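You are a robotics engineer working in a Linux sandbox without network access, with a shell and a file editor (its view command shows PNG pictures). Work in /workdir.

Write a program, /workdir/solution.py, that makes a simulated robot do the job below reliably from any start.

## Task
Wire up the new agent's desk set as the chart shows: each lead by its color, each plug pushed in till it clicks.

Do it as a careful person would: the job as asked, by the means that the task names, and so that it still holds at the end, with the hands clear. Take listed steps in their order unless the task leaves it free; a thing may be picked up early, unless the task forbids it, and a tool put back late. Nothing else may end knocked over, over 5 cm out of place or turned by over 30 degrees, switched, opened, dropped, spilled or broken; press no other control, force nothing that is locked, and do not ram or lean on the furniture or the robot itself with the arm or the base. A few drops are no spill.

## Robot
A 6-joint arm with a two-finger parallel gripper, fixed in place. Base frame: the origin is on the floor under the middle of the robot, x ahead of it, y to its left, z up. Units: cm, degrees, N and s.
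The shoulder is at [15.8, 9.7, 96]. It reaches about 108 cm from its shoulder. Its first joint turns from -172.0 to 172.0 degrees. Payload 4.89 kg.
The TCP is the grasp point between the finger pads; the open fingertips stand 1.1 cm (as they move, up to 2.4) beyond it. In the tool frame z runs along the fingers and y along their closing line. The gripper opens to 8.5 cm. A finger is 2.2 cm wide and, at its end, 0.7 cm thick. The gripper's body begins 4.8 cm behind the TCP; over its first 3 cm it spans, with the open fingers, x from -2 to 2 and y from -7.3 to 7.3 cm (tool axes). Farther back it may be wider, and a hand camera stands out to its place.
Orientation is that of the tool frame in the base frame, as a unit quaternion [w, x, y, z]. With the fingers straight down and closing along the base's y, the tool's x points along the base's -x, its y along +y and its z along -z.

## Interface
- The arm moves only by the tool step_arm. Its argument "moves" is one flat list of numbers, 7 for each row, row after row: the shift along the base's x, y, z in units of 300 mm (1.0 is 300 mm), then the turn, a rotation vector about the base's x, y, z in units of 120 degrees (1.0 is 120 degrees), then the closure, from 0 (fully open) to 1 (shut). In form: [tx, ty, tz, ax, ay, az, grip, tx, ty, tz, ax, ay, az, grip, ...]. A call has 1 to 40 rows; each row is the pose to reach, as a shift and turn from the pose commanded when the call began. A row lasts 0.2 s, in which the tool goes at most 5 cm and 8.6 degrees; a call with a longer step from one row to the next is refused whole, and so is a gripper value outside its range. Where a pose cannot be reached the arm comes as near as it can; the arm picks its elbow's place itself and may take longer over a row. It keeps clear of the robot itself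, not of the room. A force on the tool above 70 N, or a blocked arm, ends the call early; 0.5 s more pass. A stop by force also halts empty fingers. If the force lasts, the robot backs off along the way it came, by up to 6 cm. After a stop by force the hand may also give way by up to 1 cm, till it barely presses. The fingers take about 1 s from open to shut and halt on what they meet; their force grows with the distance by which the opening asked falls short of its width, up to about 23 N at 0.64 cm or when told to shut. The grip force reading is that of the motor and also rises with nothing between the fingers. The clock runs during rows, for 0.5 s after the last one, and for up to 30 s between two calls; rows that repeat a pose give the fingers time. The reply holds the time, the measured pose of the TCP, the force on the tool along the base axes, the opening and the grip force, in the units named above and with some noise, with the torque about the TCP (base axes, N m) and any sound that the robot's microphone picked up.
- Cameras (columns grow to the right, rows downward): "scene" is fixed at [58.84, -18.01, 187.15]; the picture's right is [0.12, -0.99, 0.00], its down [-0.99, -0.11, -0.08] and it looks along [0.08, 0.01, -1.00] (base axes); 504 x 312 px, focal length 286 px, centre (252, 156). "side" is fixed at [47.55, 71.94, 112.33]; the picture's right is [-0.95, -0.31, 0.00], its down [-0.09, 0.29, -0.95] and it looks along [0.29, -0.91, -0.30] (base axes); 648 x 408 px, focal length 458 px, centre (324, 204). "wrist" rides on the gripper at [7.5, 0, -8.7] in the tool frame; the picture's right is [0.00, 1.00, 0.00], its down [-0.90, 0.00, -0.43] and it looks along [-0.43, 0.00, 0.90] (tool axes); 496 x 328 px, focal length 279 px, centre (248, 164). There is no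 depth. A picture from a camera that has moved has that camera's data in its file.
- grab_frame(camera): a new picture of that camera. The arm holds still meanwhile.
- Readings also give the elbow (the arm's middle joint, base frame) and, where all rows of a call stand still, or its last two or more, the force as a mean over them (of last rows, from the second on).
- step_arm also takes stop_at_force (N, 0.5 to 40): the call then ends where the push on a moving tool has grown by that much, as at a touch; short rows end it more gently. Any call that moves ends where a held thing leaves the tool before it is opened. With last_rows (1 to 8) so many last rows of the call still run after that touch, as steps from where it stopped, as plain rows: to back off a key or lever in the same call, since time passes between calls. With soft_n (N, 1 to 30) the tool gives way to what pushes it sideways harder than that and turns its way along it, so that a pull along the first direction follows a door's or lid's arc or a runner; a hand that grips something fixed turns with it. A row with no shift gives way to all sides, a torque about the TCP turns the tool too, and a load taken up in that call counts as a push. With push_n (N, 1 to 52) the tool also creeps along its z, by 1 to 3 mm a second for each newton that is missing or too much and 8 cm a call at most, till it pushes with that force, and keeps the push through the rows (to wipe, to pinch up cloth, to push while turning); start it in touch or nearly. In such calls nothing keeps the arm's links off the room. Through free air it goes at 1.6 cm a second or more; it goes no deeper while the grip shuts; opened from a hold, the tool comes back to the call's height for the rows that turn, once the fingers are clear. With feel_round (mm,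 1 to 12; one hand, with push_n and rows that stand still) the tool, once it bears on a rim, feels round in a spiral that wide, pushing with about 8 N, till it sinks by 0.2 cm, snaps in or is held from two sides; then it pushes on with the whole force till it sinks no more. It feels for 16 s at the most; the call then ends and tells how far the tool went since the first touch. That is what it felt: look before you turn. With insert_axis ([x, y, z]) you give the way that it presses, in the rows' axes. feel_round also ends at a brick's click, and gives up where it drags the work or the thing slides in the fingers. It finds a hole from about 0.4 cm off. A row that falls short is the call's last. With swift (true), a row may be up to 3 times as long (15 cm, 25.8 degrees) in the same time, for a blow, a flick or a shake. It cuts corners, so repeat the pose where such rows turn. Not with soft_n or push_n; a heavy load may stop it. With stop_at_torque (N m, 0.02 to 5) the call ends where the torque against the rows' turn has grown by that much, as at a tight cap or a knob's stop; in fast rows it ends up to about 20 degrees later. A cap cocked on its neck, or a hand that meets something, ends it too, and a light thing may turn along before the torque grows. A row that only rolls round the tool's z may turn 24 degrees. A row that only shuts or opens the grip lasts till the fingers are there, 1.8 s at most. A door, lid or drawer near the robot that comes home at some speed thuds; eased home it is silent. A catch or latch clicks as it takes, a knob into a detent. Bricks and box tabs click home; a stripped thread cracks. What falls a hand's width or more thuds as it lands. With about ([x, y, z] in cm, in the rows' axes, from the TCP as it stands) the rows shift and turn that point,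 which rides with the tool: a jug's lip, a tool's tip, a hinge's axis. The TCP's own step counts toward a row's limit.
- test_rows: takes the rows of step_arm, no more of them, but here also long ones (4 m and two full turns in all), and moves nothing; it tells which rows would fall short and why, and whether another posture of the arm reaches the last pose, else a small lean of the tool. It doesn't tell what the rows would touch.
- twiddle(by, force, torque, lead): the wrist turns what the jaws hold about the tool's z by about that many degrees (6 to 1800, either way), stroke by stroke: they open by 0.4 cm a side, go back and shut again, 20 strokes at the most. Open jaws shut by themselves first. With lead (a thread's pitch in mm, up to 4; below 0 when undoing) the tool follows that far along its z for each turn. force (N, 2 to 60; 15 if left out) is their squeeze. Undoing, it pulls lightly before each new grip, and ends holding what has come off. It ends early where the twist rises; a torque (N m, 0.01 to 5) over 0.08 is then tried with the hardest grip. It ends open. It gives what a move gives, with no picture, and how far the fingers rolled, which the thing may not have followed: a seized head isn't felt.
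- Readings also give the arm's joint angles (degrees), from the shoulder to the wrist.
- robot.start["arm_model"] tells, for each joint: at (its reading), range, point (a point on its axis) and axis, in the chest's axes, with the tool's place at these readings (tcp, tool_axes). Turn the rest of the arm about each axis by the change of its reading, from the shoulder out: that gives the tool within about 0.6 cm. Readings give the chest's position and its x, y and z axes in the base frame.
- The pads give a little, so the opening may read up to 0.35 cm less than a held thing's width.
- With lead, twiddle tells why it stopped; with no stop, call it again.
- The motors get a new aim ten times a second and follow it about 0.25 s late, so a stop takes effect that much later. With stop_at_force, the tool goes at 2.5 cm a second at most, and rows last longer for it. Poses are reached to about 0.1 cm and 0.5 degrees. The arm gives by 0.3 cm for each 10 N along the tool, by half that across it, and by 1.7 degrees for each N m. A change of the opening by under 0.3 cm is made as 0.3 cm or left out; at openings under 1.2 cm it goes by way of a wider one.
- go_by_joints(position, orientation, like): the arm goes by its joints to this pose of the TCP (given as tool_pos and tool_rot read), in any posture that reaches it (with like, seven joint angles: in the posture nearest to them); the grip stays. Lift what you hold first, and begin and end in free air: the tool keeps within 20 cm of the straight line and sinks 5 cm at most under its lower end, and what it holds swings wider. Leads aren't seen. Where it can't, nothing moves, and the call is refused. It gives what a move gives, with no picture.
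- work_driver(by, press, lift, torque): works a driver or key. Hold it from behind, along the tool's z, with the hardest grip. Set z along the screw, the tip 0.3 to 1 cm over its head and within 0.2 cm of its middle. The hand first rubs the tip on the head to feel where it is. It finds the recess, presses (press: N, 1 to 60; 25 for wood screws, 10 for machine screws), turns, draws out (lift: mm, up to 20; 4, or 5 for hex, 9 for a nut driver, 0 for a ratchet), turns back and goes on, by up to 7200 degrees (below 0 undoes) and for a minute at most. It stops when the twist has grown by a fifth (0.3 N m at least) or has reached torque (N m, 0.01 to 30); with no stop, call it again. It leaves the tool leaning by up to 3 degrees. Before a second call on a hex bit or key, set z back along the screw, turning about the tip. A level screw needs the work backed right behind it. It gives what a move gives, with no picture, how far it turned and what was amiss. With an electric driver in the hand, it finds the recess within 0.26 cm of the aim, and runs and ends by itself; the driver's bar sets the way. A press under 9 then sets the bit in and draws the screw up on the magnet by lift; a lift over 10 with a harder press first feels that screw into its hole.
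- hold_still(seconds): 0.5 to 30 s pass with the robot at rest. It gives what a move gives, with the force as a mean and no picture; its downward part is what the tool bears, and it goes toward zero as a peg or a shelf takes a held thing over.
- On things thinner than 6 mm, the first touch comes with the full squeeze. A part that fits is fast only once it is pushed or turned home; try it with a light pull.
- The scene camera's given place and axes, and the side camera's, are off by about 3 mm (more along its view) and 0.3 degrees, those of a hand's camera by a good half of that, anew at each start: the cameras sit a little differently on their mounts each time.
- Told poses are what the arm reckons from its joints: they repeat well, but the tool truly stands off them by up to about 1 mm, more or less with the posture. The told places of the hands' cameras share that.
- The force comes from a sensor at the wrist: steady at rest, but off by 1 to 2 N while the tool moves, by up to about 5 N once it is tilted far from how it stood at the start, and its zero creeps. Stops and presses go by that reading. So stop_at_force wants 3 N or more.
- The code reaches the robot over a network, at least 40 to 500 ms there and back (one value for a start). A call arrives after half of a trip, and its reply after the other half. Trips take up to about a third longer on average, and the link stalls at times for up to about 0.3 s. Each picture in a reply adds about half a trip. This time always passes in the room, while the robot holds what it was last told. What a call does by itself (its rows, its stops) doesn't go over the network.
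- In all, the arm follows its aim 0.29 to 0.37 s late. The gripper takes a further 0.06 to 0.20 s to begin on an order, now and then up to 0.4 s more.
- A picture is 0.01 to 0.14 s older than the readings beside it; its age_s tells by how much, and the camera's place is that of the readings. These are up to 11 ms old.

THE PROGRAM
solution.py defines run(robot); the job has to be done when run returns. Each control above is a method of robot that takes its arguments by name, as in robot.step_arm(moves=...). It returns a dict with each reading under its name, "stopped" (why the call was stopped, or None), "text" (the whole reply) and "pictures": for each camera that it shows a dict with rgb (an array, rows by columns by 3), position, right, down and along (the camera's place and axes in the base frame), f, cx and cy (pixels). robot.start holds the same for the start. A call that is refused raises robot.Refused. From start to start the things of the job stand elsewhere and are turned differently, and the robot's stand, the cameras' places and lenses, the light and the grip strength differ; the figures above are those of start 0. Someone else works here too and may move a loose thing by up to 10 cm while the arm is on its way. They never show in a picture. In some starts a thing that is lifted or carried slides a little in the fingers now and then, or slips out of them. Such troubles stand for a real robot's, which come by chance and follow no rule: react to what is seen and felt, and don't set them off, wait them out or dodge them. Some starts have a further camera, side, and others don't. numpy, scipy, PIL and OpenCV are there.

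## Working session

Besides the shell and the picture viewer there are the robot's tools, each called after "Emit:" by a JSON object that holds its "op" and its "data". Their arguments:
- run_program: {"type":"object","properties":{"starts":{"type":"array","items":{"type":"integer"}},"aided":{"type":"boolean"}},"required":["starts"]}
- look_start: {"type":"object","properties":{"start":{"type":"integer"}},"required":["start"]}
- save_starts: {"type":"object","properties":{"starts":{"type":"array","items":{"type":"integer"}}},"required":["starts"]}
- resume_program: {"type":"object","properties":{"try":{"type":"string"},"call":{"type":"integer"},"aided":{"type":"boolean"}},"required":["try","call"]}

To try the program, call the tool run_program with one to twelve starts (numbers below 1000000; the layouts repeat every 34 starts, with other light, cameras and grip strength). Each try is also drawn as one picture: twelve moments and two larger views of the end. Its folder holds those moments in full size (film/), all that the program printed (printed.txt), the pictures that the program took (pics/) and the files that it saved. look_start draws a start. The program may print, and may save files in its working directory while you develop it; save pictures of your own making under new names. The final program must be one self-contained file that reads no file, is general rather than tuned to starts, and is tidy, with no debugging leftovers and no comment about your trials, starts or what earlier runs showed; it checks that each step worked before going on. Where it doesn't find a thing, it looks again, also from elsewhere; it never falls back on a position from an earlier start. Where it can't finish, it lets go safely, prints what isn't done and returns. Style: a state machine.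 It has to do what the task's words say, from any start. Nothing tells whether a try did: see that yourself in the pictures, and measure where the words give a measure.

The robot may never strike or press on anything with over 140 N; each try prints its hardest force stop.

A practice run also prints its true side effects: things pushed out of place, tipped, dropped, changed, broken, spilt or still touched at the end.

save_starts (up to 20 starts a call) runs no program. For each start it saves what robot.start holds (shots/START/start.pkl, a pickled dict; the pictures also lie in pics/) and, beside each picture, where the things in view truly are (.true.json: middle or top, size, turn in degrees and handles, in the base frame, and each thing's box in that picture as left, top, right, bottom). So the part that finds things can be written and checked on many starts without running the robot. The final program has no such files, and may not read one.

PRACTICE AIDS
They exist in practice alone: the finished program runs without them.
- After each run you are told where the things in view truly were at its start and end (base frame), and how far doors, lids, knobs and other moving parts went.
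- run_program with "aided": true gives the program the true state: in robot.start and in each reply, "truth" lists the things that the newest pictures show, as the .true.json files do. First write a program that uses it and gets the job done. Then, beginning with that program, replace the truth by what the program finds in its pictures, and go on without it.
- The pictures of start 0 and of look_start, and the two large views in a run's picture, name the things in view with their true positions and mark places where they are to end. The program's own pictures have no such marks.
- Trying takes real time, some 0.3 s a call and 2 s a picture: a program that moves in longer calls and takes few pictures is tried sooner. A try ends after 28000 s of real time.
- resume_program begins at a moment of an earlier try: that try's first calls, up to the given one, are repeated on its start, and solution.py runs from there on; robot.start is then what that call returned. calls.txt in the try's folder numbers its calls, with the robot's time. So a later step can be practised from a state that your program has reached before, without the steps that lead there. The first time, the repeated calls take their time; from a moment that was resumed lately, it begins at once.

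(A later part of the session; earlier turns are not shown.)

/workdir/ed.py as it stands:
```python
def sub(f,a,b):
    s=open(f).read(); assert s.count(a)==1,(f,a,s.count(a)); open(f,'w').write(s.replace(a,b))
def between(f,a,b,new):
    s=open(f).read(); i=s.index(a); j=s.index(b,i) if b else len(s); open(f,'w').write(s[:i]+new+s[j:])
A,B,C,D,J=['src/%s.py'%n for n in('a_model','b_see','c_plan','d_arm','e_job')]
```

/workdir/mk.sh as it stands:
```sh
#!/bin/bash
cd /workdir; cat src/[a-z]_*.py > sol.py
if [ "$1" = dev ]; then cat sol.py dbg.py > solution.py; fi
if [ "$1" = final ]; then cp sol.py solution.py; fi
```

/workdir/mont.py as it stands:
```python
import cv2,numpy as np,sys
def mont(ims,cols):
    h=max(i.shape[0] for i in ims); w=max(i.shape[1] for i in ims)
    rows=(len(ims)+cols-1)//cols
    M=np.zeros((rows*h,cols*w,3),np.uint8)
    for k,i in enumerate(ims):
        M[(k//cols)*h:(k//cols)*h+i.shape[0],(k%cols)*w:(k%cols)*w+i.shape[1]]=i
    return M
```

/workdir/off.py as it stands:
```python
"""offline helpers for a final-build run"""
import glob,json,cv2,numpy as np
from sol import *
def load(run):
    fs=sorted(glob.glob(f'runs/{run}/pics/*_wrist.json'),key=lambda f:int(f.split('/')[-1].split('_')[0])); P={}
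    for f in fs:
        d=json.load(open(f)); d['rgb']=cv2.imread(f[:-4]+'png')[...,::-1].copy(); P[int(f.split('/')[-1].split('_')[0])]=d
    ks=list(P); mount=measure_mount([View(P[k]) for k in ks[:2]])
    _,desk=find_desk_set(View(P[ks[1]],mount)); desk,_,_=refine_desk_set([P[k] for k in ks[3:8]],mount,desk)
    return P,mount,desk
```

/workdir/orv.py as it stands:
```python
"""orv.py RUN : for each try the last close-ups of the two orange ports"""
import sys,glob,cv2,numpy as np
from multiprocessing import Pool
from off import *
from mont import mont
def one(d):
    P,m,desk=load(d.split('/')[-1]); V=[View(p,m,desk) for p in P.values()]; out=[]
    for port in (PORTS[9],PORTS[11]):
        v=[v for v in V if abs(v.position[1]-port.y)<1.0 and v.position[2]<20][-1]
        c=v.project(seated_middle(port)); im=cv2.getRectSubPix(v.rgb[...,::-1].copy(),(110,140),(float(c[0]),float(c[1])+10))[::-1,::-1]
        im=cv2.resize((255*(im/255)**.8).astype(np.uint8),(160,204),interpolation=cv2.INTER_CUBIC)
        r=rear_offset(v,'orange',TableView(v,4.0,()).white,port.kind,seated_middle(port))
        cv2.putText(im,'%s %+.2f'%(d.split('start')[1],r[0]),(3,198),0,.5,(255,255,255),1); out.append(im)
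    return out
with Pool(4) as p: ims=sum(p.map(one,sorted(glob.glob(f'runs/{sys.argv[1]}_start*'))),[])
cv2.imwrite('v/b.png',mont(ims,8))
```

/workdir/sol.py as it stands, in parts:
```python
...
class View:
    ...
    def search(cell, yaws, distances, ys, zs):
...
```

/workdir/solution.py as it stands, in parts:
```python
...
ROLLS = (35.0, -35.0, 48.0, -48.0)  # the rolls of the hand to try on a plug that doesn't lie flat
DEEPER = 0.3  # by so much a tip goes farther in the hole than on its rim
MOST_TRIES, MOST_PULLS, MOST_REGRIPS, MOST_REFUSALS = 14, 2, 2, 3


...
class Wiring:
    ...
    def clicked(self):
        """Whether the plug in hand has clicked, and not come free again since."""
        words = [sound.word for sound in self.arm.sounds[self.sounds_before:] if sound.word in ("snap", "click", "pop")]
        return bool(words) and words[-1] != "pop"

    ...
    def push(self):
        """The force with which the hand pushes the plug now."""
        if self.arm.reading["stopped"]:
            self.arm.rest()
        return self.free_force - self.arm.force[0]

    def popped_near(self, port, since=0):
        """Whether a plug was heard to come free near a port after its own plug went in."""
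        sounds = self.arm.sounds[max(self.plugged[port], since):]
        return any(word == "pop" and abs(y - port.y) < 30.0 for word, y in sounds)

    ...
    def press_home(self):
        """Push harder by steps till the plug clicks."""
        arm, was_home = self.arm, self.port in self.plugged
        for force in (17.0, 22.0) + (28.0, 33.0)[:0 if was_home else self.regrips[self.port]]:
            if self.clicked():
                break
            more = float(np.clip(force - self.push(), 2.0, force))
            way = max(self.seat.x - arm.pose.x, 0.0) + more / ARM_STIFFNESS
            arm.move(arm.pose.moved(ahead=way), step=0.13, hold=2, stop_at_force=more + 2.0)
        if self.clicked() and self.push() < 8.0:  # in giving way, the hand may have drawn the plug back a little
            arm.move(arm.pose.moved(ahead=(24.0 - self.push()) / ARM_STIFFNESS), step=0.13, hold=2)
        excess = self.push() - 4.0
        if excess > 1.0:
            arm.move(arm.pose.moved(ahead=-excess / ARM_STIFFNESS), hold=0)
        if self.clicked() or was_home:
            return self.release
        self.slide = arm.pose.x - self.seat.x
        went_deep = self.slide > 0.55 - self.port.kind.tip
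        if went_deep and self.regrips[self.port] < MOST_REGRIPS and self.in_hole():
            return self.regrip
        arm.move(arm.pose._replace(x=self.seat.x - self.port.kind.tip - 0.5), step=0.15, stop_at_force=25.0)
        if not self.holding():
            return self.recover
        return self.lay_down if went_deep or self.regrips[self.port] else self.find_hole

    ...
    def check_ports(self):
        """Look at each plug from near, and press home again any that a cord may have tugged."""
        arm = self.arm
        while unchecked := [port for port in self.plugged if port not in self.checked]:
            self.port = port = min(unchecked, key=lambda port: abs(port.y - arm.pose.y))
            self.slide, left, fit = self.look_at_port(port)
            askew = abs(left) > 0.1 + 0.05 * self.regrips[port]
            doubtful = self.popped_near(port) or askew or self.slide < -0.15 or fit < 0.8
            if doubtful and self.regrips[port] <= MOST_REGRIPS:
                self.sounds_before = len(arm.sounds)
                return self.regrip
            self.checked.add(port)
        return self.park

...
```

```bash
cd /workdir && cat > e70.py <<'E'
from ed import *
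sub(J,'''        if self.clicked() and self.push() < 8.0:  # in giving way, the hand may have drawn the plug back a little
''','''        if (self.clicked() or was_home) and self.push() < BOTTOMED:
''')
sub(J,'''DEEPER = 0.3  # by so much a tip goes farther in the hole than on its rim
''','''DEEPER = 0.3  # by so much a tip goes farther in the hole than on its rim
BOTTOMED = 15.0  # a lighter push may be friction alone, with the plug still short of its port's bottom
''')
sub(J,'''        """Push harder by steps till the plug clicks."""''','''        """Push harder by steps till the plug clicks, and on till it meets the bottom of its port."""''')
sub(J,'''            askew = abs(left) > 0.1 + 0.05 * self.regrips[port]
            doubtful = self.popped_near(port) or askew or self.slide < -0.15 or fit < 0.8
''','''            leeway = 0.05 * self.regrips[port]
            doubtful = self.popped_near(port) or abs(left) > 0.1 + leeway or self.slide < -0.05 - leeway or fit < 0.8
''')
E
python e70.py && ./mk.sh final && diff final_066.py solution.py; awk 'length>120' solution.py | wc -l; grep -nE '_LOG|pickle|open\(|truth' solution.py; python -c "import solution; print('imports')"; cp solution.py final_071.py
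```

```text
995a996
> BOTTOMED = 15.0  # a lighter push may be friction alone, with the plug still short of its port's bottom
1486c1487
<         """Push harder by steps till the plug clicks."""
---
>         """Push harder by steps till the plug clicks, and on till it meets the bottom of its port."""
1494c1495
<         if self.clicked() and self.push() < 8.0:  # in giving way, the hand may have drawn the plug back a little
---
>         if (self.clicked() or was_home) and self.push() < BOTTOMED:
1591,1592c1592,1593
<             askew = abs(left) > 0.1 + 0.05 * self.regrips[port]
<             doubtful = self.popped_near(port) or askew or self.slide < -0.15 or fit < 0.8
---
>             leeway = 0.05 * self.regrips[port]
>             doubtful = self.popped_near(port) or abs(left) > 0.1 + leeway or self.slide < -0.05 - leeway or fit < 0.8
0
imports
```

Emit:
{"op": "run_program", "data": {"starts": [860302,553557,802269,866667,953403,591922,157648,709945,679958,305149,515160,556771]}}

```text
start 860302: the program ran to its end; ended at 753 s after 490 calls; force stops 0; side effects: none; picture: runs/071_start860302/film.png
truly, at the start (base frame, cm): red lead middle [66.0, 7.6, 74.3]; red plug middle [77.1, 10.7, 74.5], turned -89.0 degrees; red plug middle [77.2, 4.7, 74.5], turned -89.0 degrees; green lead middle [61.8, 23.3, 74.3]; green plug middle [73.3, 24.3, 74.5], turned -100.0 degrees; green plug middle [72.3, 18.4, 74.5], turned -100.0 degrees; blue lead middle [61.6, -22.4, 74.3]; blue plug middle [72.8, -19.5, 74.6], turned -90.0 degrees; blue plug middle [72.7, -25.5, 74.6], turned -90.0 degrees; yellow lead middle [71.7, -5.1, 74.3]; yellow plug middle [82.3, -0.6, 74.6], turned -82.0 degrees; yellow plug middle [83.1, -6.6, 74.6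], turned -82.0 degrees; purple lead middle [68.5, -54.6, 74.3]; purple plug middle [79.2, -50.6, 74.5], turned -85.0 degrees; purple plug middle [79.7, -56.6, 74.5], turned -85.0 degrees; orange lead middle [60.6, -39.0, 74.3]
truly, at the end (base frame, cm): red lead middle [74.3, 22.4, 75.8]; red plug middle [85.4, 26.5, 77.3], turned -90.0 degrees; red plug middle [85.4, 18.7, 77.3], turned -90.0 degrees; green lead middle [74.4, 9.1, 75.7]; green plug middle [85.4, 13.3, 77.3], turned -90.0 degrees; green plug middle [85.4, 5.5, 77.3], turned -90.0 degrees; blue lead middle [74.7, -8.0, 75.8]; blue plug middle [85.3, -0.6, 77.3], turned -90.0 degrees; blue plug middle [85.3, -15.6, 77.3], turned -90.0 degrees; yellow lead middle [75.0, -15.3, 75.7]; yellow plug middle [85.3, -6.6, 77.3], turned -90.0 degrees; yellow plug middle [85.3, -24.0, 77.3], turned -90.0 degrees; purple lead middle [74.6, -36.9, 75.7]; purple plug middle [85.1, -30.1, 77.3], turned -90.0 degrees; purple plug middle [85.1, -43.9, 77.3], turned -90.0 degrees; orange lead middle [74.8, -44.2, 75.8]
The plug in the headset amp PHONE port is not surely home; pressing it again.
All twelve plugs have clicked home.

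start 553557: the program ran to its end; ended at 859 s after 508 calls; force stops 0; side effects: none; picture: runs/071_start553557/film.png
truly, at the start (base frame, cm): red lead middle [59.3, -19.0, 74.3]; red plug middle [70.3, -15.2, 74.5], turned -86.0 degrees; red plug middle [70.7, -21.2, 74.5], turned -86.0 degrees; green lead middle [61.6, 1.0, 74.3]; green plug middle [72.2, 5.5, 74.5], turned -82.0 degrees; green plug middle [73.1, -0.4, 74.5], turned -82.0 degrees; blue lead middle [57.0, -44.5, 74.3]; blue plug middle [66.9, -38.5, 74.6], turned -74.0 degrees; blue plug middle [68.6, -44.2, 74.6], turned -74.0 degrees; yellow lead middle [62.1, -30.4, 74.3]; yellow plug middle [73.5, -28.2, 74.6], turned -94.0 degrees; yellow plug middle [73.0, -34.2, 74.6], turned -94.0 degrees; purple lead middle [52.9, -69.7, 74.3]; purple plug middle [60.9, -61.7, 74.5], turned -61.0 degrees; purple plug middle [63.9, -66.9, 74.5], turned -61.0 degrees; orange lead middle [58.1, -53.7, 74.3]
truly, at the end (base frame, cm): red lead middle [69.3, 2.7, 75.8]; red plug middle [80.3, 6.5, 77.3], turned -90.0 degrees; red plug middle [80.3, -1.3, 77.3], turned -90.0 degrees; green lead middle [69.4, -11.2, 75.6]; green plug middle [80.3, -6.7, 77.3], turned -90.0 degrees; green plug middle [80.3, -14.5, 77.3], turned -90.0 degrees; blue lead middle [69.7, -27.9, 75.8]; blue plug middle [80.3, -20.5, 77.3], turned -90.0 degrees; blue plug middle [80.3, -35.5, 77.3], turned -90.0 degrees; yellow lead middle [70.0, -35.3, 75.7]; yellow plug middle [80.3, -26.5, 77.3], turned -90.0 degrees; yellow plug middle [80.3, -44.0, 77.3], turned -90.0 degrees; purple lead middle [69.6, -56.9, 75.7]; purple plug middle [80.1, -50.0, 77.3], turned -90.0 degrees; purple plug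 middle [80.1, -63.8, 77.3], turned -90.0 degrees; orange lead middle [69.8, -64.1, 75.8]
The plug in the headset amp PHONE port is not surely home; pressing it again.
All twelve plugs have clicked home.

start 802269: the program ran to its end; ended at 762 s after 465 calls; force stops 0; side effects: none; picture: runs/071_start802269/film.png
truly, at the start (base frame, cm): red lead middle [45.1, -10.8, 74.3]; red plug middle [56.7, -9.5, 74.5], turned -98.0 degrees; red plug middle [55.8, -15.4, 74.6], turned -98.0 degrees; green lead middle [50.0, 11.1, 74.3]; green plug middle [61.3, 8.9, 74.5], turned -116.0 degrees; green plug middle [58.7, 3.5, 74.5], turned -116.0 degrees; blue lead middle [52.3, -29.9, 74.3]; blue plug middle [63.8, -28.9, 74.6], turned -100.0 degrees; blue plug middle [62.8, -34.8, 74.6], turned -100.0 degrees; yellow lead middle [56.0, -17.8, 74.3]; yellow plug middle [67.2, -13.5, 74.6], turned -106.0 degrees; yellow plug middle [65.6, -19.3, 74.6], turned -106.0 degrees; purple lead middle [52.3, -62.2, 74.3]; purple plug middle [63.4, -59.7, 74.5], turned -93.0 degrees; purple plug middle [63.1, -65.7, 74.5], turned -93.0 degrees; orange lead middle [45.6, -45.0, 74.3]
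truly, at the end (base frame, cm): red lead middle [59.3, 7.5, 75.8]; red plug middle [70.3, 11.5, 77.3], turned -90.0 degrees; red plug middle [70.3, 3.7, 77.3], turned -90.0 degrees; green lead middle [59.3, -5.7, 75.8]; green plug middle [70.3, -1.7, 77.3], turned -90.0 degrees; green plug middle [70.3, -9.5, 77.3], turned -90.0 degrees; blue lead middle [59.7, -22.9, 75.7]; blue plug middle [70.3, -15.5, 77.3], turned -90.0 degrees; blue plug middle [70.3, -30.5, 77.3], turned -90.0 degrees; yellow lead middle [60.6, -32.0, 75.7]; yellow plug middle [70.3, -21.5, 77.3], turned -90.0 degrees; yellow plug middle [70.3, -39.0, 77.3], turned -90.0 degrees; purple lead middle [59.6, -51.9, 75.7]; purple plug middle [70.1, -45.0, 77.3], turned -90.0 degrees; purple plug middle [70.1, -58.8, 77.3], turned -90.0 degrees; orange lead middle [59.8, -59.1, 75.9]
All twelve plugs have clicked home.

start 866667: the program ran to its end; ended at 913 s after 535 calls; force stops 0; side effects: none; picture: runs/071_start866667/film.png
truly, at the start (base frame, cm): red lead middle [45.3, -0.6, 74.3]; red plug middle [56.9, -0.3, 74.5], turned -104.0 degrees; red plug middle [55.5, -6.2, 74.5], turned -104.0 degrees; green lead middle [49.9, 17.9, 74.3]; green plug middle [57.9, 26.3, 74.5], turned -58.0 degrees; green plug middle [61.0, 21.2, 74.5], turned -58.0 degrees; blue lead middle [55.1, -14.8, 74.3]; blue plug middle [65.9, -18.7, 74.6], turned -125.0 degrees; blue plug middle [62.5, -23.7, 74.6], turned -125.0 degrees; yellow lead middle [54.0, -9.1, 74.7]; yellow plug middle [64.5, -5.1, 74.6], turned -82.0 degrees; yellow plug middle [65.4, -11.0, 74.6], turned -82.0 degrees; purple lead middle [51.4, -50.2, 74.3]; purple plug middle [60.2, -43.0, 74.5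], turned -66.0 degrees; purple plug middle [62.6, -48.4, 74.5], turned -66.0 degrees; orange lead middle [56.0, -30.2, 74.3]
truly, at the end (base frame, cm): red lead middle [59.3, 22.7, 75.8]; red plug middle [70.3, 26.5, 77.3], turned -90.0 degrees; red plug middle [70.4, 18.7, 77.3], turned -90.0 degrees; green lead middle [59.3, 9.5, 75.8]; green plug middle [70.3, 13.3, 77.3], turned -90.0 degrees; green plug middle [70.3, 5.5, 77.3], turned -90.0 degrees; blue lead middle [59.7, -8.0, 75.8]; blue plug middle [70.3, -0.5, 77.3], turned -90.0 degrees; blue plug middle [70.3, -15.5, 77.3], turned -90.0 degrees; yellow lead middle [60.0, -14.9, 75.8]; yellow plug middle [70.3, -6.5, 77.3], turned -90.0 degrees; yellow plug middle [70.3, -24.0, 77.3], turned -90.0 degrees; purple lead middle [59.6, -36.9, 75.8]; purple plug middle [70.1, -30.0, 77.3], turned -90.0 degrees; purple plug middle [70.1, -43.8, 77.3], turned -90.0 degrees; orange lead middle [59.8, -44.1, 75.7]
All twelve plugs have clicked home.

start 953403: the program ran to its end; ended at 1014 s after 567 calls; force stops 0; side effects: none; picture: runs/071_start953403/film.png
truly, at the start (base frame, cm): red lead middle [57.2, -11.1, 74.3]; red plug middle [67.3, -5.2, 74.5], turned -75.0 degrees; red plug middle [68.9, -11.0, 74.5], turned -75.0 degrees; green lead middle [53.5, 5.5, 74.3]; green plug middle [64.8, 8.3, 74.5], turned -91.0 degrees; green plug middle [64.6, 2.3, 74.5], turned -91.0 degrees; blue lead middle [57.8, -41.0, 74.3]; blue plug middle [66.0, -32.8, 74.6], turned -60.0 degrees; blue plug middle [69.0, -38.0, 74.6], turned -60.0 degrees; yellow lead middle [55.7, -23.1, 74.3]; yellow plug middle [67.1, -21.4, 74.6], turned -97.0 degrees; yellow plug middle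 [66.4, -27.4, 74.6], turned -97.0 degrees; purple lead middle [59.4, -70.8, 74.3]; purple plug middle [69.0, -64.7, 74.5], turned -73.0 degrees; purple plug middle [70.7, -70.4, 74.5], turned -73.0 degrees; orange lead middle [56.7, -54.3, 74.3]
truly, at the end (base frame, cm): red lead middle [64.3, 7.7, 75.8]; red plug middle [75.3, 11.5, 77.3], turned -90.0 degrees; red plug middle [75.3, 3.7, 77.3], turned -90.0 degrees; green lead middle [64.4, -6.3, 75.8]; green plug middle [75.3, -1.7, 77.3], turned -90.0 degrees; green plug middle [75.3, -9.5, 77.3], turned -90.0 degrees; blue lead middle [64.7, -23.0, 75.7]; blue plug middle [75.3, -15.5, 77.3], turned -90.0 degrees; blue plug middle [75.3, -30.5, 77.3], turned -90.0 degrees; yellow lead middle [65.0, -30.3, 75.8]; yellow plug middle [75.3, -21.5, 77.3], turned -90.0 degrees; yellow plug middle [75.3, -39.0, 77.3], turned -90.0 degrees; purple lead middle [64.6, -51.9, 75.8]; purple plug middle [75.1, -45.0, 77.3], turned -90.0 degrees; purple plug middle [75.1, -58.8, 77.3], turned -90.0 degrees; orange lead middle [64.8, -59.2, 75.9]
All twelve plugs have clicked home.

start 591922: the program ran to its end; ended at 922 s after 490 calls; force stops 0; side effects: none; picture: runs/071_start591922/film.png
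truly, at the start (base frame, cm): red lead middle [60.9, 2.1, 74.3]; red plug middle [72.0, 6.2, 74.5], turned -79.0 degrees; red plug middle [72.0, -0.1, 74.5], turned -86.0 degrees; green lead middle [65.3, 11.5, 74.3]; green plug middle [75.8, 16.4, 74.5], turned -80.0 degrees; green plug middle [76.9, 10.5, 74.5], turned -80.0 degrees; blue lead middle [64.8, -18.9, 74.3]; blue plug middle [76.2, -20.9, 74.6], turned -115.0 degrees; blue plug middle [73.6, -26.4, 74.6], turned -115.0 degrees; yellow lead middle [66.7, -8.3, 74.3]; yellow plug middle [78.3, -7.8, 74.6], turned -99.0 degrees; yellow plug middle [76.9, -13.7, 74.6], turned -103.0 degrees; purple lead middle [67.2, -48.7, 74.3]; purple plug middle [78.8, -47.7, 74.5], turned -99.0 degrees; purple plug middle [77.0, -53.6, 74.5], turned -98.0 degrees; orange lead middle [63.9, -44.0, 74.4]
truly, at the end (base frame, cm): red lead middle [69.3, 17.6, 75.8]; red plug middle [80.4, 21.5, 77.3], turned -90.0 degrees; red plug middle [80.3, 13.7, 77.3], turned -90.0 degrees; green lead middle [69.4, 3.5, 75.7]; green plug middle [80.3, 8.3, 77.3], turned -90.0 degrees; green plug middle [80.3, 0.5, 77.3], turned -90.0 degrees; blue lead middle [69.7, -12.9, 75.8]; blue plug middle [80.3, -5.5, 77.3], turned -90.0 degrees; blue plug middle [80.3, -20.5, 77.3], turned -90.0 degrees; yellow lead middle [70.0, -20.3, 75.7]; yellow plug middle [80.3, -11.5, 77.3], turned -90.0 degrees; yellow plug middle [80.3, -29.0, 77.3], turned -90.0 degrees; purple lead middle [70.1, -44.1, 75.9]; purple plug middle [80.1, -35.0, 77.3], turned -90.0 degrees; purple plug middle [80.1, -48.8, 77.3], turned -90.0 degrees; orange lead middle [69.9, -48.0, 75.9]
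All twelve plugs have clicked home.

start 157648: the program ran to its end; ended at 768 s after 476 calls; force stops 0; side effects: none; picture: runs/071_start157648/film.png
truly, at the start (base frame, cm): red lead middle [64.4, 12.1, 74.3]; red plug middle [76.0, 13.0, 74.5], turned -101.0 degrees; red plug middle [74.9, 7.1, 74.5], turned -101.0 degrees; green lead middle [66.3, 31.4, 74.3]; green plug middle [77.3, 27.7, 74.5], turned -123.0 degrees; green plug middle [74.0, 22.7, 74.5], turned -123.0 degrees; blue lead middle [55.7, -20.9, 74.3]; blue plug middle [64.8, -13.8, 74.6], turned -67.0 degrees; blue plug middle [67.2, -19.4, 74.6], turned -67.0 degrees; yellow lead middle [63.9, -5.8, 74.3]; yellow plug middle [73.5, 0.7, 74.6], turned -71.0 degrees; yellow plug middle [75.4, -5.0, 74.6], turned -71.0 degrees; purple lead middle [60.7, -49.1, 74.3]; purple plug middle [72.1, -48.6, 74.5], turned -103.0 degrees; purple plug middle [70.7, -54.4, 74.5], turned -103.0 degrees; orange lead middle [65.2, -34.5, 74.3]
truly, at the end (base frame, cm): red lead middle [69.4, 23.6, 75.8]; red plug middle [80.3, 26.5, 77.3], turned -90.0 degrees; red plug middle [80.3, 18.7, 77.3], turned -90.0 degrees; green lead middle [69.3, 9.3, 75.8]; green plug middle [80.3, 13.3, 77.3], turned -90.0 degrees; green plug middle [80.3, 5.5, 77.3], turned -90.0 degrees; blue lead middle [69.7, -7.9, 75.8]; blue plug middle [80.3, -0.5, 77.3], turned -90.0 degrees; blue plug middle [80.3, -15.5, 77.3], turned -90.0 degrees; yellow lead middle [70.0, -15.3, 75.7]; yellow plug middle [80.3, -6.5, 77.3], turned -90.0 degrees; yellow plug middle [80.3, -24.0, 77.3], turned -90.0 degrees; purple lead middle [69.6, -36.9, 75.8]; purple plug middle [80.1, -30.0, 77.3],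 turned -90.0 degrees; purple plug middle [80.1, -43.8, 77.3], turned -90.0 degrees; orange lead middle [69.8, -44.1, 75.7]
All twelve plugs have clicked home.

start 709945: the program ran to its end; ended at 851 s after 470 calls; force stops 0; side effects: none; picture: runs/071_start709945/film.png
truly, at the start (base frame, cm): red lead middle [58.6, -13.9, 74.3]; red plug middle [68.4, -8.1, 74.5], turned -74.0 degrees; red plug middle [70.4, -13.7, 74.5], turned -81.0 degrees; green lead middle [48.3, -3.8, 74.3]; green plug middle [59.1, 0.3, 74.5], turned -84.0 degrees; green plug middle [59.8, -5.6, 74.5], turned -84.0 degrees; blue lead middle [47.9, -31.8, 74.3]; blue plug middle [58.6, -27.5, 74.6], turned -80.0 degrees; blue plug middle [59.3, -33.2, 74.6], turned -84.0 degrees; yellow lead middle [54.3, -24.6, 74.3]; yellow plug middle [64.2, -21.1, 74.6], turned -87.0 degrees; yellow plug middle [66.5, -26.9, 74.6], turned -97.0 degrees; purple lead middle [51.8, -65.2, 74.3]; purple plug middle [63.1, -64.3, 74.5], turned -101.0 degrees; purple plug middle [62.0, -70.2, 74.5], turned -101.0 degrees; orange lead middle [57.4, -39.8, 74.3]
truly, at the end (base frame, cm): red lead middle [64.3, 2.6, 75.8]; red plug middle [75.4, 6.5, 77.3], turned -90.0 degrees; red plug middle [75.3, -1.3, 77.3], turned -90.0 degrees; green lead middle [64.4, -11.7, 75.7]; green plug middle [75.3, -6.7, 77.3], turned -90.0 degrees; green plug middle [75.3, -14.5, 77.3], turned -90.0 degrees; blue lead middle [64.8, -27.3, 75.8]; blue plug middle [75.3, -20.5, 77.3], turned -90.0 degrees; blue plug middle [75.3, -35.5, 77.3], turned -90.0 degrees; yellow lead middle [65.0, -35.1, 75.7]; yellow plug middle [75.3, -26.5, 77.3], turned -90.0 degrees; yellow plug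 middle [75.3, -44.1, 77.3], turned -90.0 degrees; purple lead middle [64.6, -56.9, 75.8]; purple plug middle [75.1, -50.0, 77.3], turned -90.0 degrees; purple plug middle [75.1, -63.9, 77.3], turned -90.0 degrees; orange lead middle [64.8, -64.1, 75.8]
All twelve plugs have clicked home.

start 679958: the program ran to its end; ended at 908 s after 497 calls; force stops 0; side effects: none; picture: runs/071_start679958/film.png
truly, at the start (base frame, cm): red lead middle [63.7, -6.8, 74.3]; red plug middle [73.5, -0.6, 74.5], turned -73.0 degrees; red plug middle [75.3, -6.3, 74.5], turned -73.0 degrees; green lead middle [60.0, 7.5, 74.3]; green plug middle [71.2, 10.5, 74.5], turned -90.0 degrees; green plug middle [71.1, 4.5, 74.5], turned -90.0 degrees; blue lead middle [66.0, -31.6, 74.3]; blue plug middle [77.3, -34.2, 74.6], turned -118.0 degrees; blue plug middle [74.5, -39.5, 74.6], turned -118.0 degrees; yellow lead middle [60.1, -19.0, 74.3]; yellow plug middle [71.3, -16.2, 74.6], turned -91.0 degrees; yellow plug middle [71.2, -22.2, 74.6], turned -91.0 degrees; purple lead middle [64.5, -62.4, 74.3]; purple plug middle [74.6, -58.9, 74.5], turned -89.0 degrees; purple plug middle [76.2, -64.7, 74.5], turned -93.0 degrees; orange lead middle [56.5, -51.4, 74.3]
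truly, at the end (base frame, cm): red lead middle [69.3, 7.6, 75.8]; red plug middle [80.3, 11.5, 77.3], turned -90.0 degrees; red plug middle [80.3, 3.7, 77.3], turned -90.0 degrees; green lead middle [69.4, -5.9, 75.7]; green plug middle [80.3, -1.7, 77.3], turned -90.0 degrees; green plug middle [80.3, -9.5, 77.3], turned -90.0 degrees; blue lead middle [69.7, -22.9, 75.7]; blue plug middle [80.3, -15.5, 77.3], turned -90.0 degrees; blue plug middle [80.3, -30.5, 77.3], turned -90.0 degrees; yellow lead middle [69.9, -30.3, 75.8]; yellow plug middle [80.3, -21.5, 77.3], turned -90.0 degrees; yellow plug middle [80.3, -39.0, 77.3], turned -90.0 degrees; purple lead middle [69.6, -51.9, 75.8]; purple plug middle [80.1, -45.0, 77.3], turned -90.0 degrees; purple plug middle [80.1, -58.8, 77.3], turned -90.0 degrees; orange lead middle [69.8, -59.2, 75.8]
The plug in the headset amp PHONE port is not surely home; pressing it again.
All twelve plugs have clicked home.

start 305149: the program ran to its end; ended at 853 s after 556 calls; force stops 0; side effects: none; picture: runs/071_start305149/film.png
truly, at the start (base frame, cm): red lead middle [66.9, -3.7, 74.3]; red plug middle [77.7, 0.7, 74.5], turned -83.0 degrees; red plug middle [78.4, -5.3, 74.5], turned -83.0 degrees; green lead middle [58.9, 13.3, 74.3]; green plug middle [69.7, 17.6, 74.5], turned -83.0 degrees; green plug middle [70.4, 11.6, 74.5], turned -83.0 degrees; blue lead middle [64.8, -26.7, 74.3]; blue plug middle [76.4, -26.4, 74.6], turned -104.0 degrees; blue plug middle [74.9, -32.3, 74.6], turned -104.0 degrees; yellow lead middle [67.1, -14.9, 74.3]; yellow plug middle [78.4, -12.5, 74.6], turned -93.0 degrees; yellow plug middle [78.1, -18.4, 74.6], turned -93.0 degrees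; purple lead middle [60.8, -61.4, 74.3]; purple plug middle [69.0, -53.5, 74.5], turned -61.0 degrees; purple plug middle [71.9, -58.8, 74.5], turned -61.0 degrees; orange lead middle [53.8, -31.2, 74.3]
truly, at the end (base frame, cm): red lead middle [69.3, 17.5, 75.8]; red plug middle [80.4, 21.5, 77.3], turned -90.0 degrees; red plug middle [80.3, 13.7, 77.3], turned -90.0 degrees; green lead middle [69.5, 3.1, 75.7]; green plug middle [80.4, 8.3, 77.3], turned -90.0 degrees; green plug middle [80.3, 0.5, 77.3], turned -90.0 degrees; blue lead middle [69.7, -13.2, 75.7]; blue plug middle [80.3, -5.5, 77.3], turned -90.0 degrees; blue plug middle [80.3, -20.5, 77.3], turned -90.0 degrees; yellow lead middle [70.0, -20.2, 75.8]; yellow plug middle [80.3, -11.5, 77.3], turned -90.0 degrees; yellow plug middle [80.3, -29.0, 77.3], turned -90.0 degrees; purple lead middle [69.6, -41.9, 75.7]; purple plug middle [80.1, -35.0, 77.3], turned -90.0 degrees; purple plug middle [80.1, -48.8, 77.3], turned -90.0 degrees; orange lead middle [69.8, -49.1, 75.8]
The plug in the phone NET port is not surely home; pressing it again.
All twelve plugs have clicked home.

start 515160: the program ran to its end; ended at 762 s after 494 calls; force stops 0; side effects: none; picture: runs/071_start515160/film.png
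truly, at the start (base frame, cm): red lead middle [63.7, -6.8, 74.3]; red plug middle [73.5, -0.6, 74.5], turned -73.0 degrees; red plug middle [75.3, -6.3, 74.5], turned -73.0 degrees; green lead middle [60.0, 7.5, 74.3]; green plug middle [71.2, 10.5, 74.5], turned -90.0 degrees; green plug middle [71.1, 4.5, 74.5], turned -90.0 degrees; blue lead middle [66.0, -31.6, 74.3]; blue plug middle [77.3, -34.2, 74.6], turned -118.0 degrees; blue plug middle [74.5, -39.5, 74.6], turned -118.0 degrees; yellow lead middle [60.1, -19.0, 74.3]; yellow plug middle [71.3, -16.2, 74.6], turned -91.0 degrees; yellow plug middle [71.2, -22.2, 74.6], turned -91.0 degrees; purple lead middle [64.5, -62.4, 74.3]; purple plug middle [74.6, -58.9, 74.5], turned -89.0 degrees; purple plug middle [76.2, -64.7, 74.5], turned -93.0 degrees; orange lead middle [56.5, -51.4, 74.3]
truly, at the end (base frame, cm): red lead middle [69.3, 7.5, 75.8]; red plug middle [80.3, 11.5, 77.3], turned -90.0 degrees; red plug middle [80.3, 3.7, 77.3], turned -90.0 degrees; green lead middle [69.4, -5.9, 75.7]; green plug middle [80.3, -1.7, 77.3], turned -90.0 degrees; green plug middle [80.3, -9.5, 77.3], turned -90.0 degrees; blue lead middle [69.7, -22.9, 75.7]; blue plug middle [80.3, -15.5, 77.3], turned -90.0 degrees; blue plug middle [80.3, -30.5, 77.3], turned -90.0 degrees; yellow lead middle [69.9, -30.3, 75.8]; yellow plug middle [80.3, -21.5, 77.3], turned -90.0 degrees; yellow plug middle [80.3, -39.0, 77.3], turned -90.0 degrees; purple lead middle [69.6, -51.9, 75.8]; purple plug middle [80.1, -45.0, 77.3], turned -90.0 degrees; purple plug middle [80.1, -58.8, 77.3], turned -90.0 degrees; orange lead middle [69.8, -59.1, 75.9]
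The plug in the headset amp PHONE port is not surely home; pressing it again.
All twelve plugs have clicked home.

start 556771: the program ran to its end; ended at 860 s after 536 calls; force stops 0; side effects: none; picture: runs/071_start556771/film.png
truly, at the start (base frame, cm): red lead middle [61.6, 1.3, 74.4]; red plug middle [73.7, 3.8, 74.5], turned -92.0 degrees; red plug middle [71.9, -2.0, 74.5], turned -91.0 degrees; green lead middle [50.8, 8.8, 74.3]; green plug middle [62.4, 8.7, 74.5], turned -105.0 degrees; green plug middle [60.8, 3.0, 74.6], turned -108.0 degrees; blue lead middle [62.0, -19.8, 74.3]; blue plug middle [73.3, -22.5, 74.6], turned -119.0 degrees; blue plug middle [70.4, -27.8, 74.6], turned -119.0 degrees; yellow lead middle [57.1, -4.9, 74.4]; yellow plug middle [67.8, -5.8, 74.7], turned -115.0 degrees; yellow plug middle [67.3, -11.7, 74.6], turned -112.0 degrees; purple lead middle [60.6, -57.0, 74.3]; purple plug middle [68.1, -48.4, 74.5], turned -56.0 degrees; purple plug middle [71.4, -53.3, 74.5], turned -56.0 degrees; orange lead middle [54.8, -42.5, 74.3]
truly, at the end (base frame, cm): red lead middle [64.4, 17.9, 75.8]; red plug middle [75.3, 21.5, 77.3], turned -90.0 degrees; red plug middle [75.4, 13.7, 77.3], turned -90.0 degrees; green lead middle [64.3, 4.5, 75.8]; green plug middle [75.3, 8.3, 77.3], turned -90.0 degrees; green plug middle [75.4, 0.5, 77.3], turned -90.0 degrees; blue lead middle [64.7, -13.0, 75.7]; blue plug middle [75.3, -5.5, 77.3], turned -90.0 degrees; blue plug middle [75.3, -20.5, 77.3], turned -90.0 degrees; yellow lead middle [64.9, -20.0, 75.9]; yellow plug middle [75.3, -11.5, 77.3], turned -89.0 degrees; yellow plug middle [75.3, -29.0, 77.3], turned -90.0 degrees; purple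 lead middle [64.6, -41.9, 75.7]; purple plug middle [75.1, -35.0, 77.3], turned -90.0 degrees; purple plug middle [75.1, -48.8, 77.3], turned -90.0 degrees; orange lead middle [64.8, -49.1, 75.8]
All twelve plugs have clicked home.
```

```bash
cd /workdir && cp -r src src_071 && python orv.py 071 && python - <<'E'
import os,re,random
used={int(m.group(1)) for d in os.listdir('runs') if (m:=re.search(r'start(\d+)',d))}
if os.path.isdir('shots'): used|={int(d) for d in os.listdir('shots') if d.isdigit()}
random.seed(72); out=[]
for l in [s%34 for s in (941455,970969,142594,261610,304993,667455,750620,33603,37215,976774,664832,341987)]:
    while (s:=random.randrange(1000,29000)*34+l) in used: pass
    out.append(s)
print(out)
E
```

```text
[115833, 905485, 696216, 856610, 241515, 417215, 812670, 640027, 724525, 451066, 375968, 858005]
```

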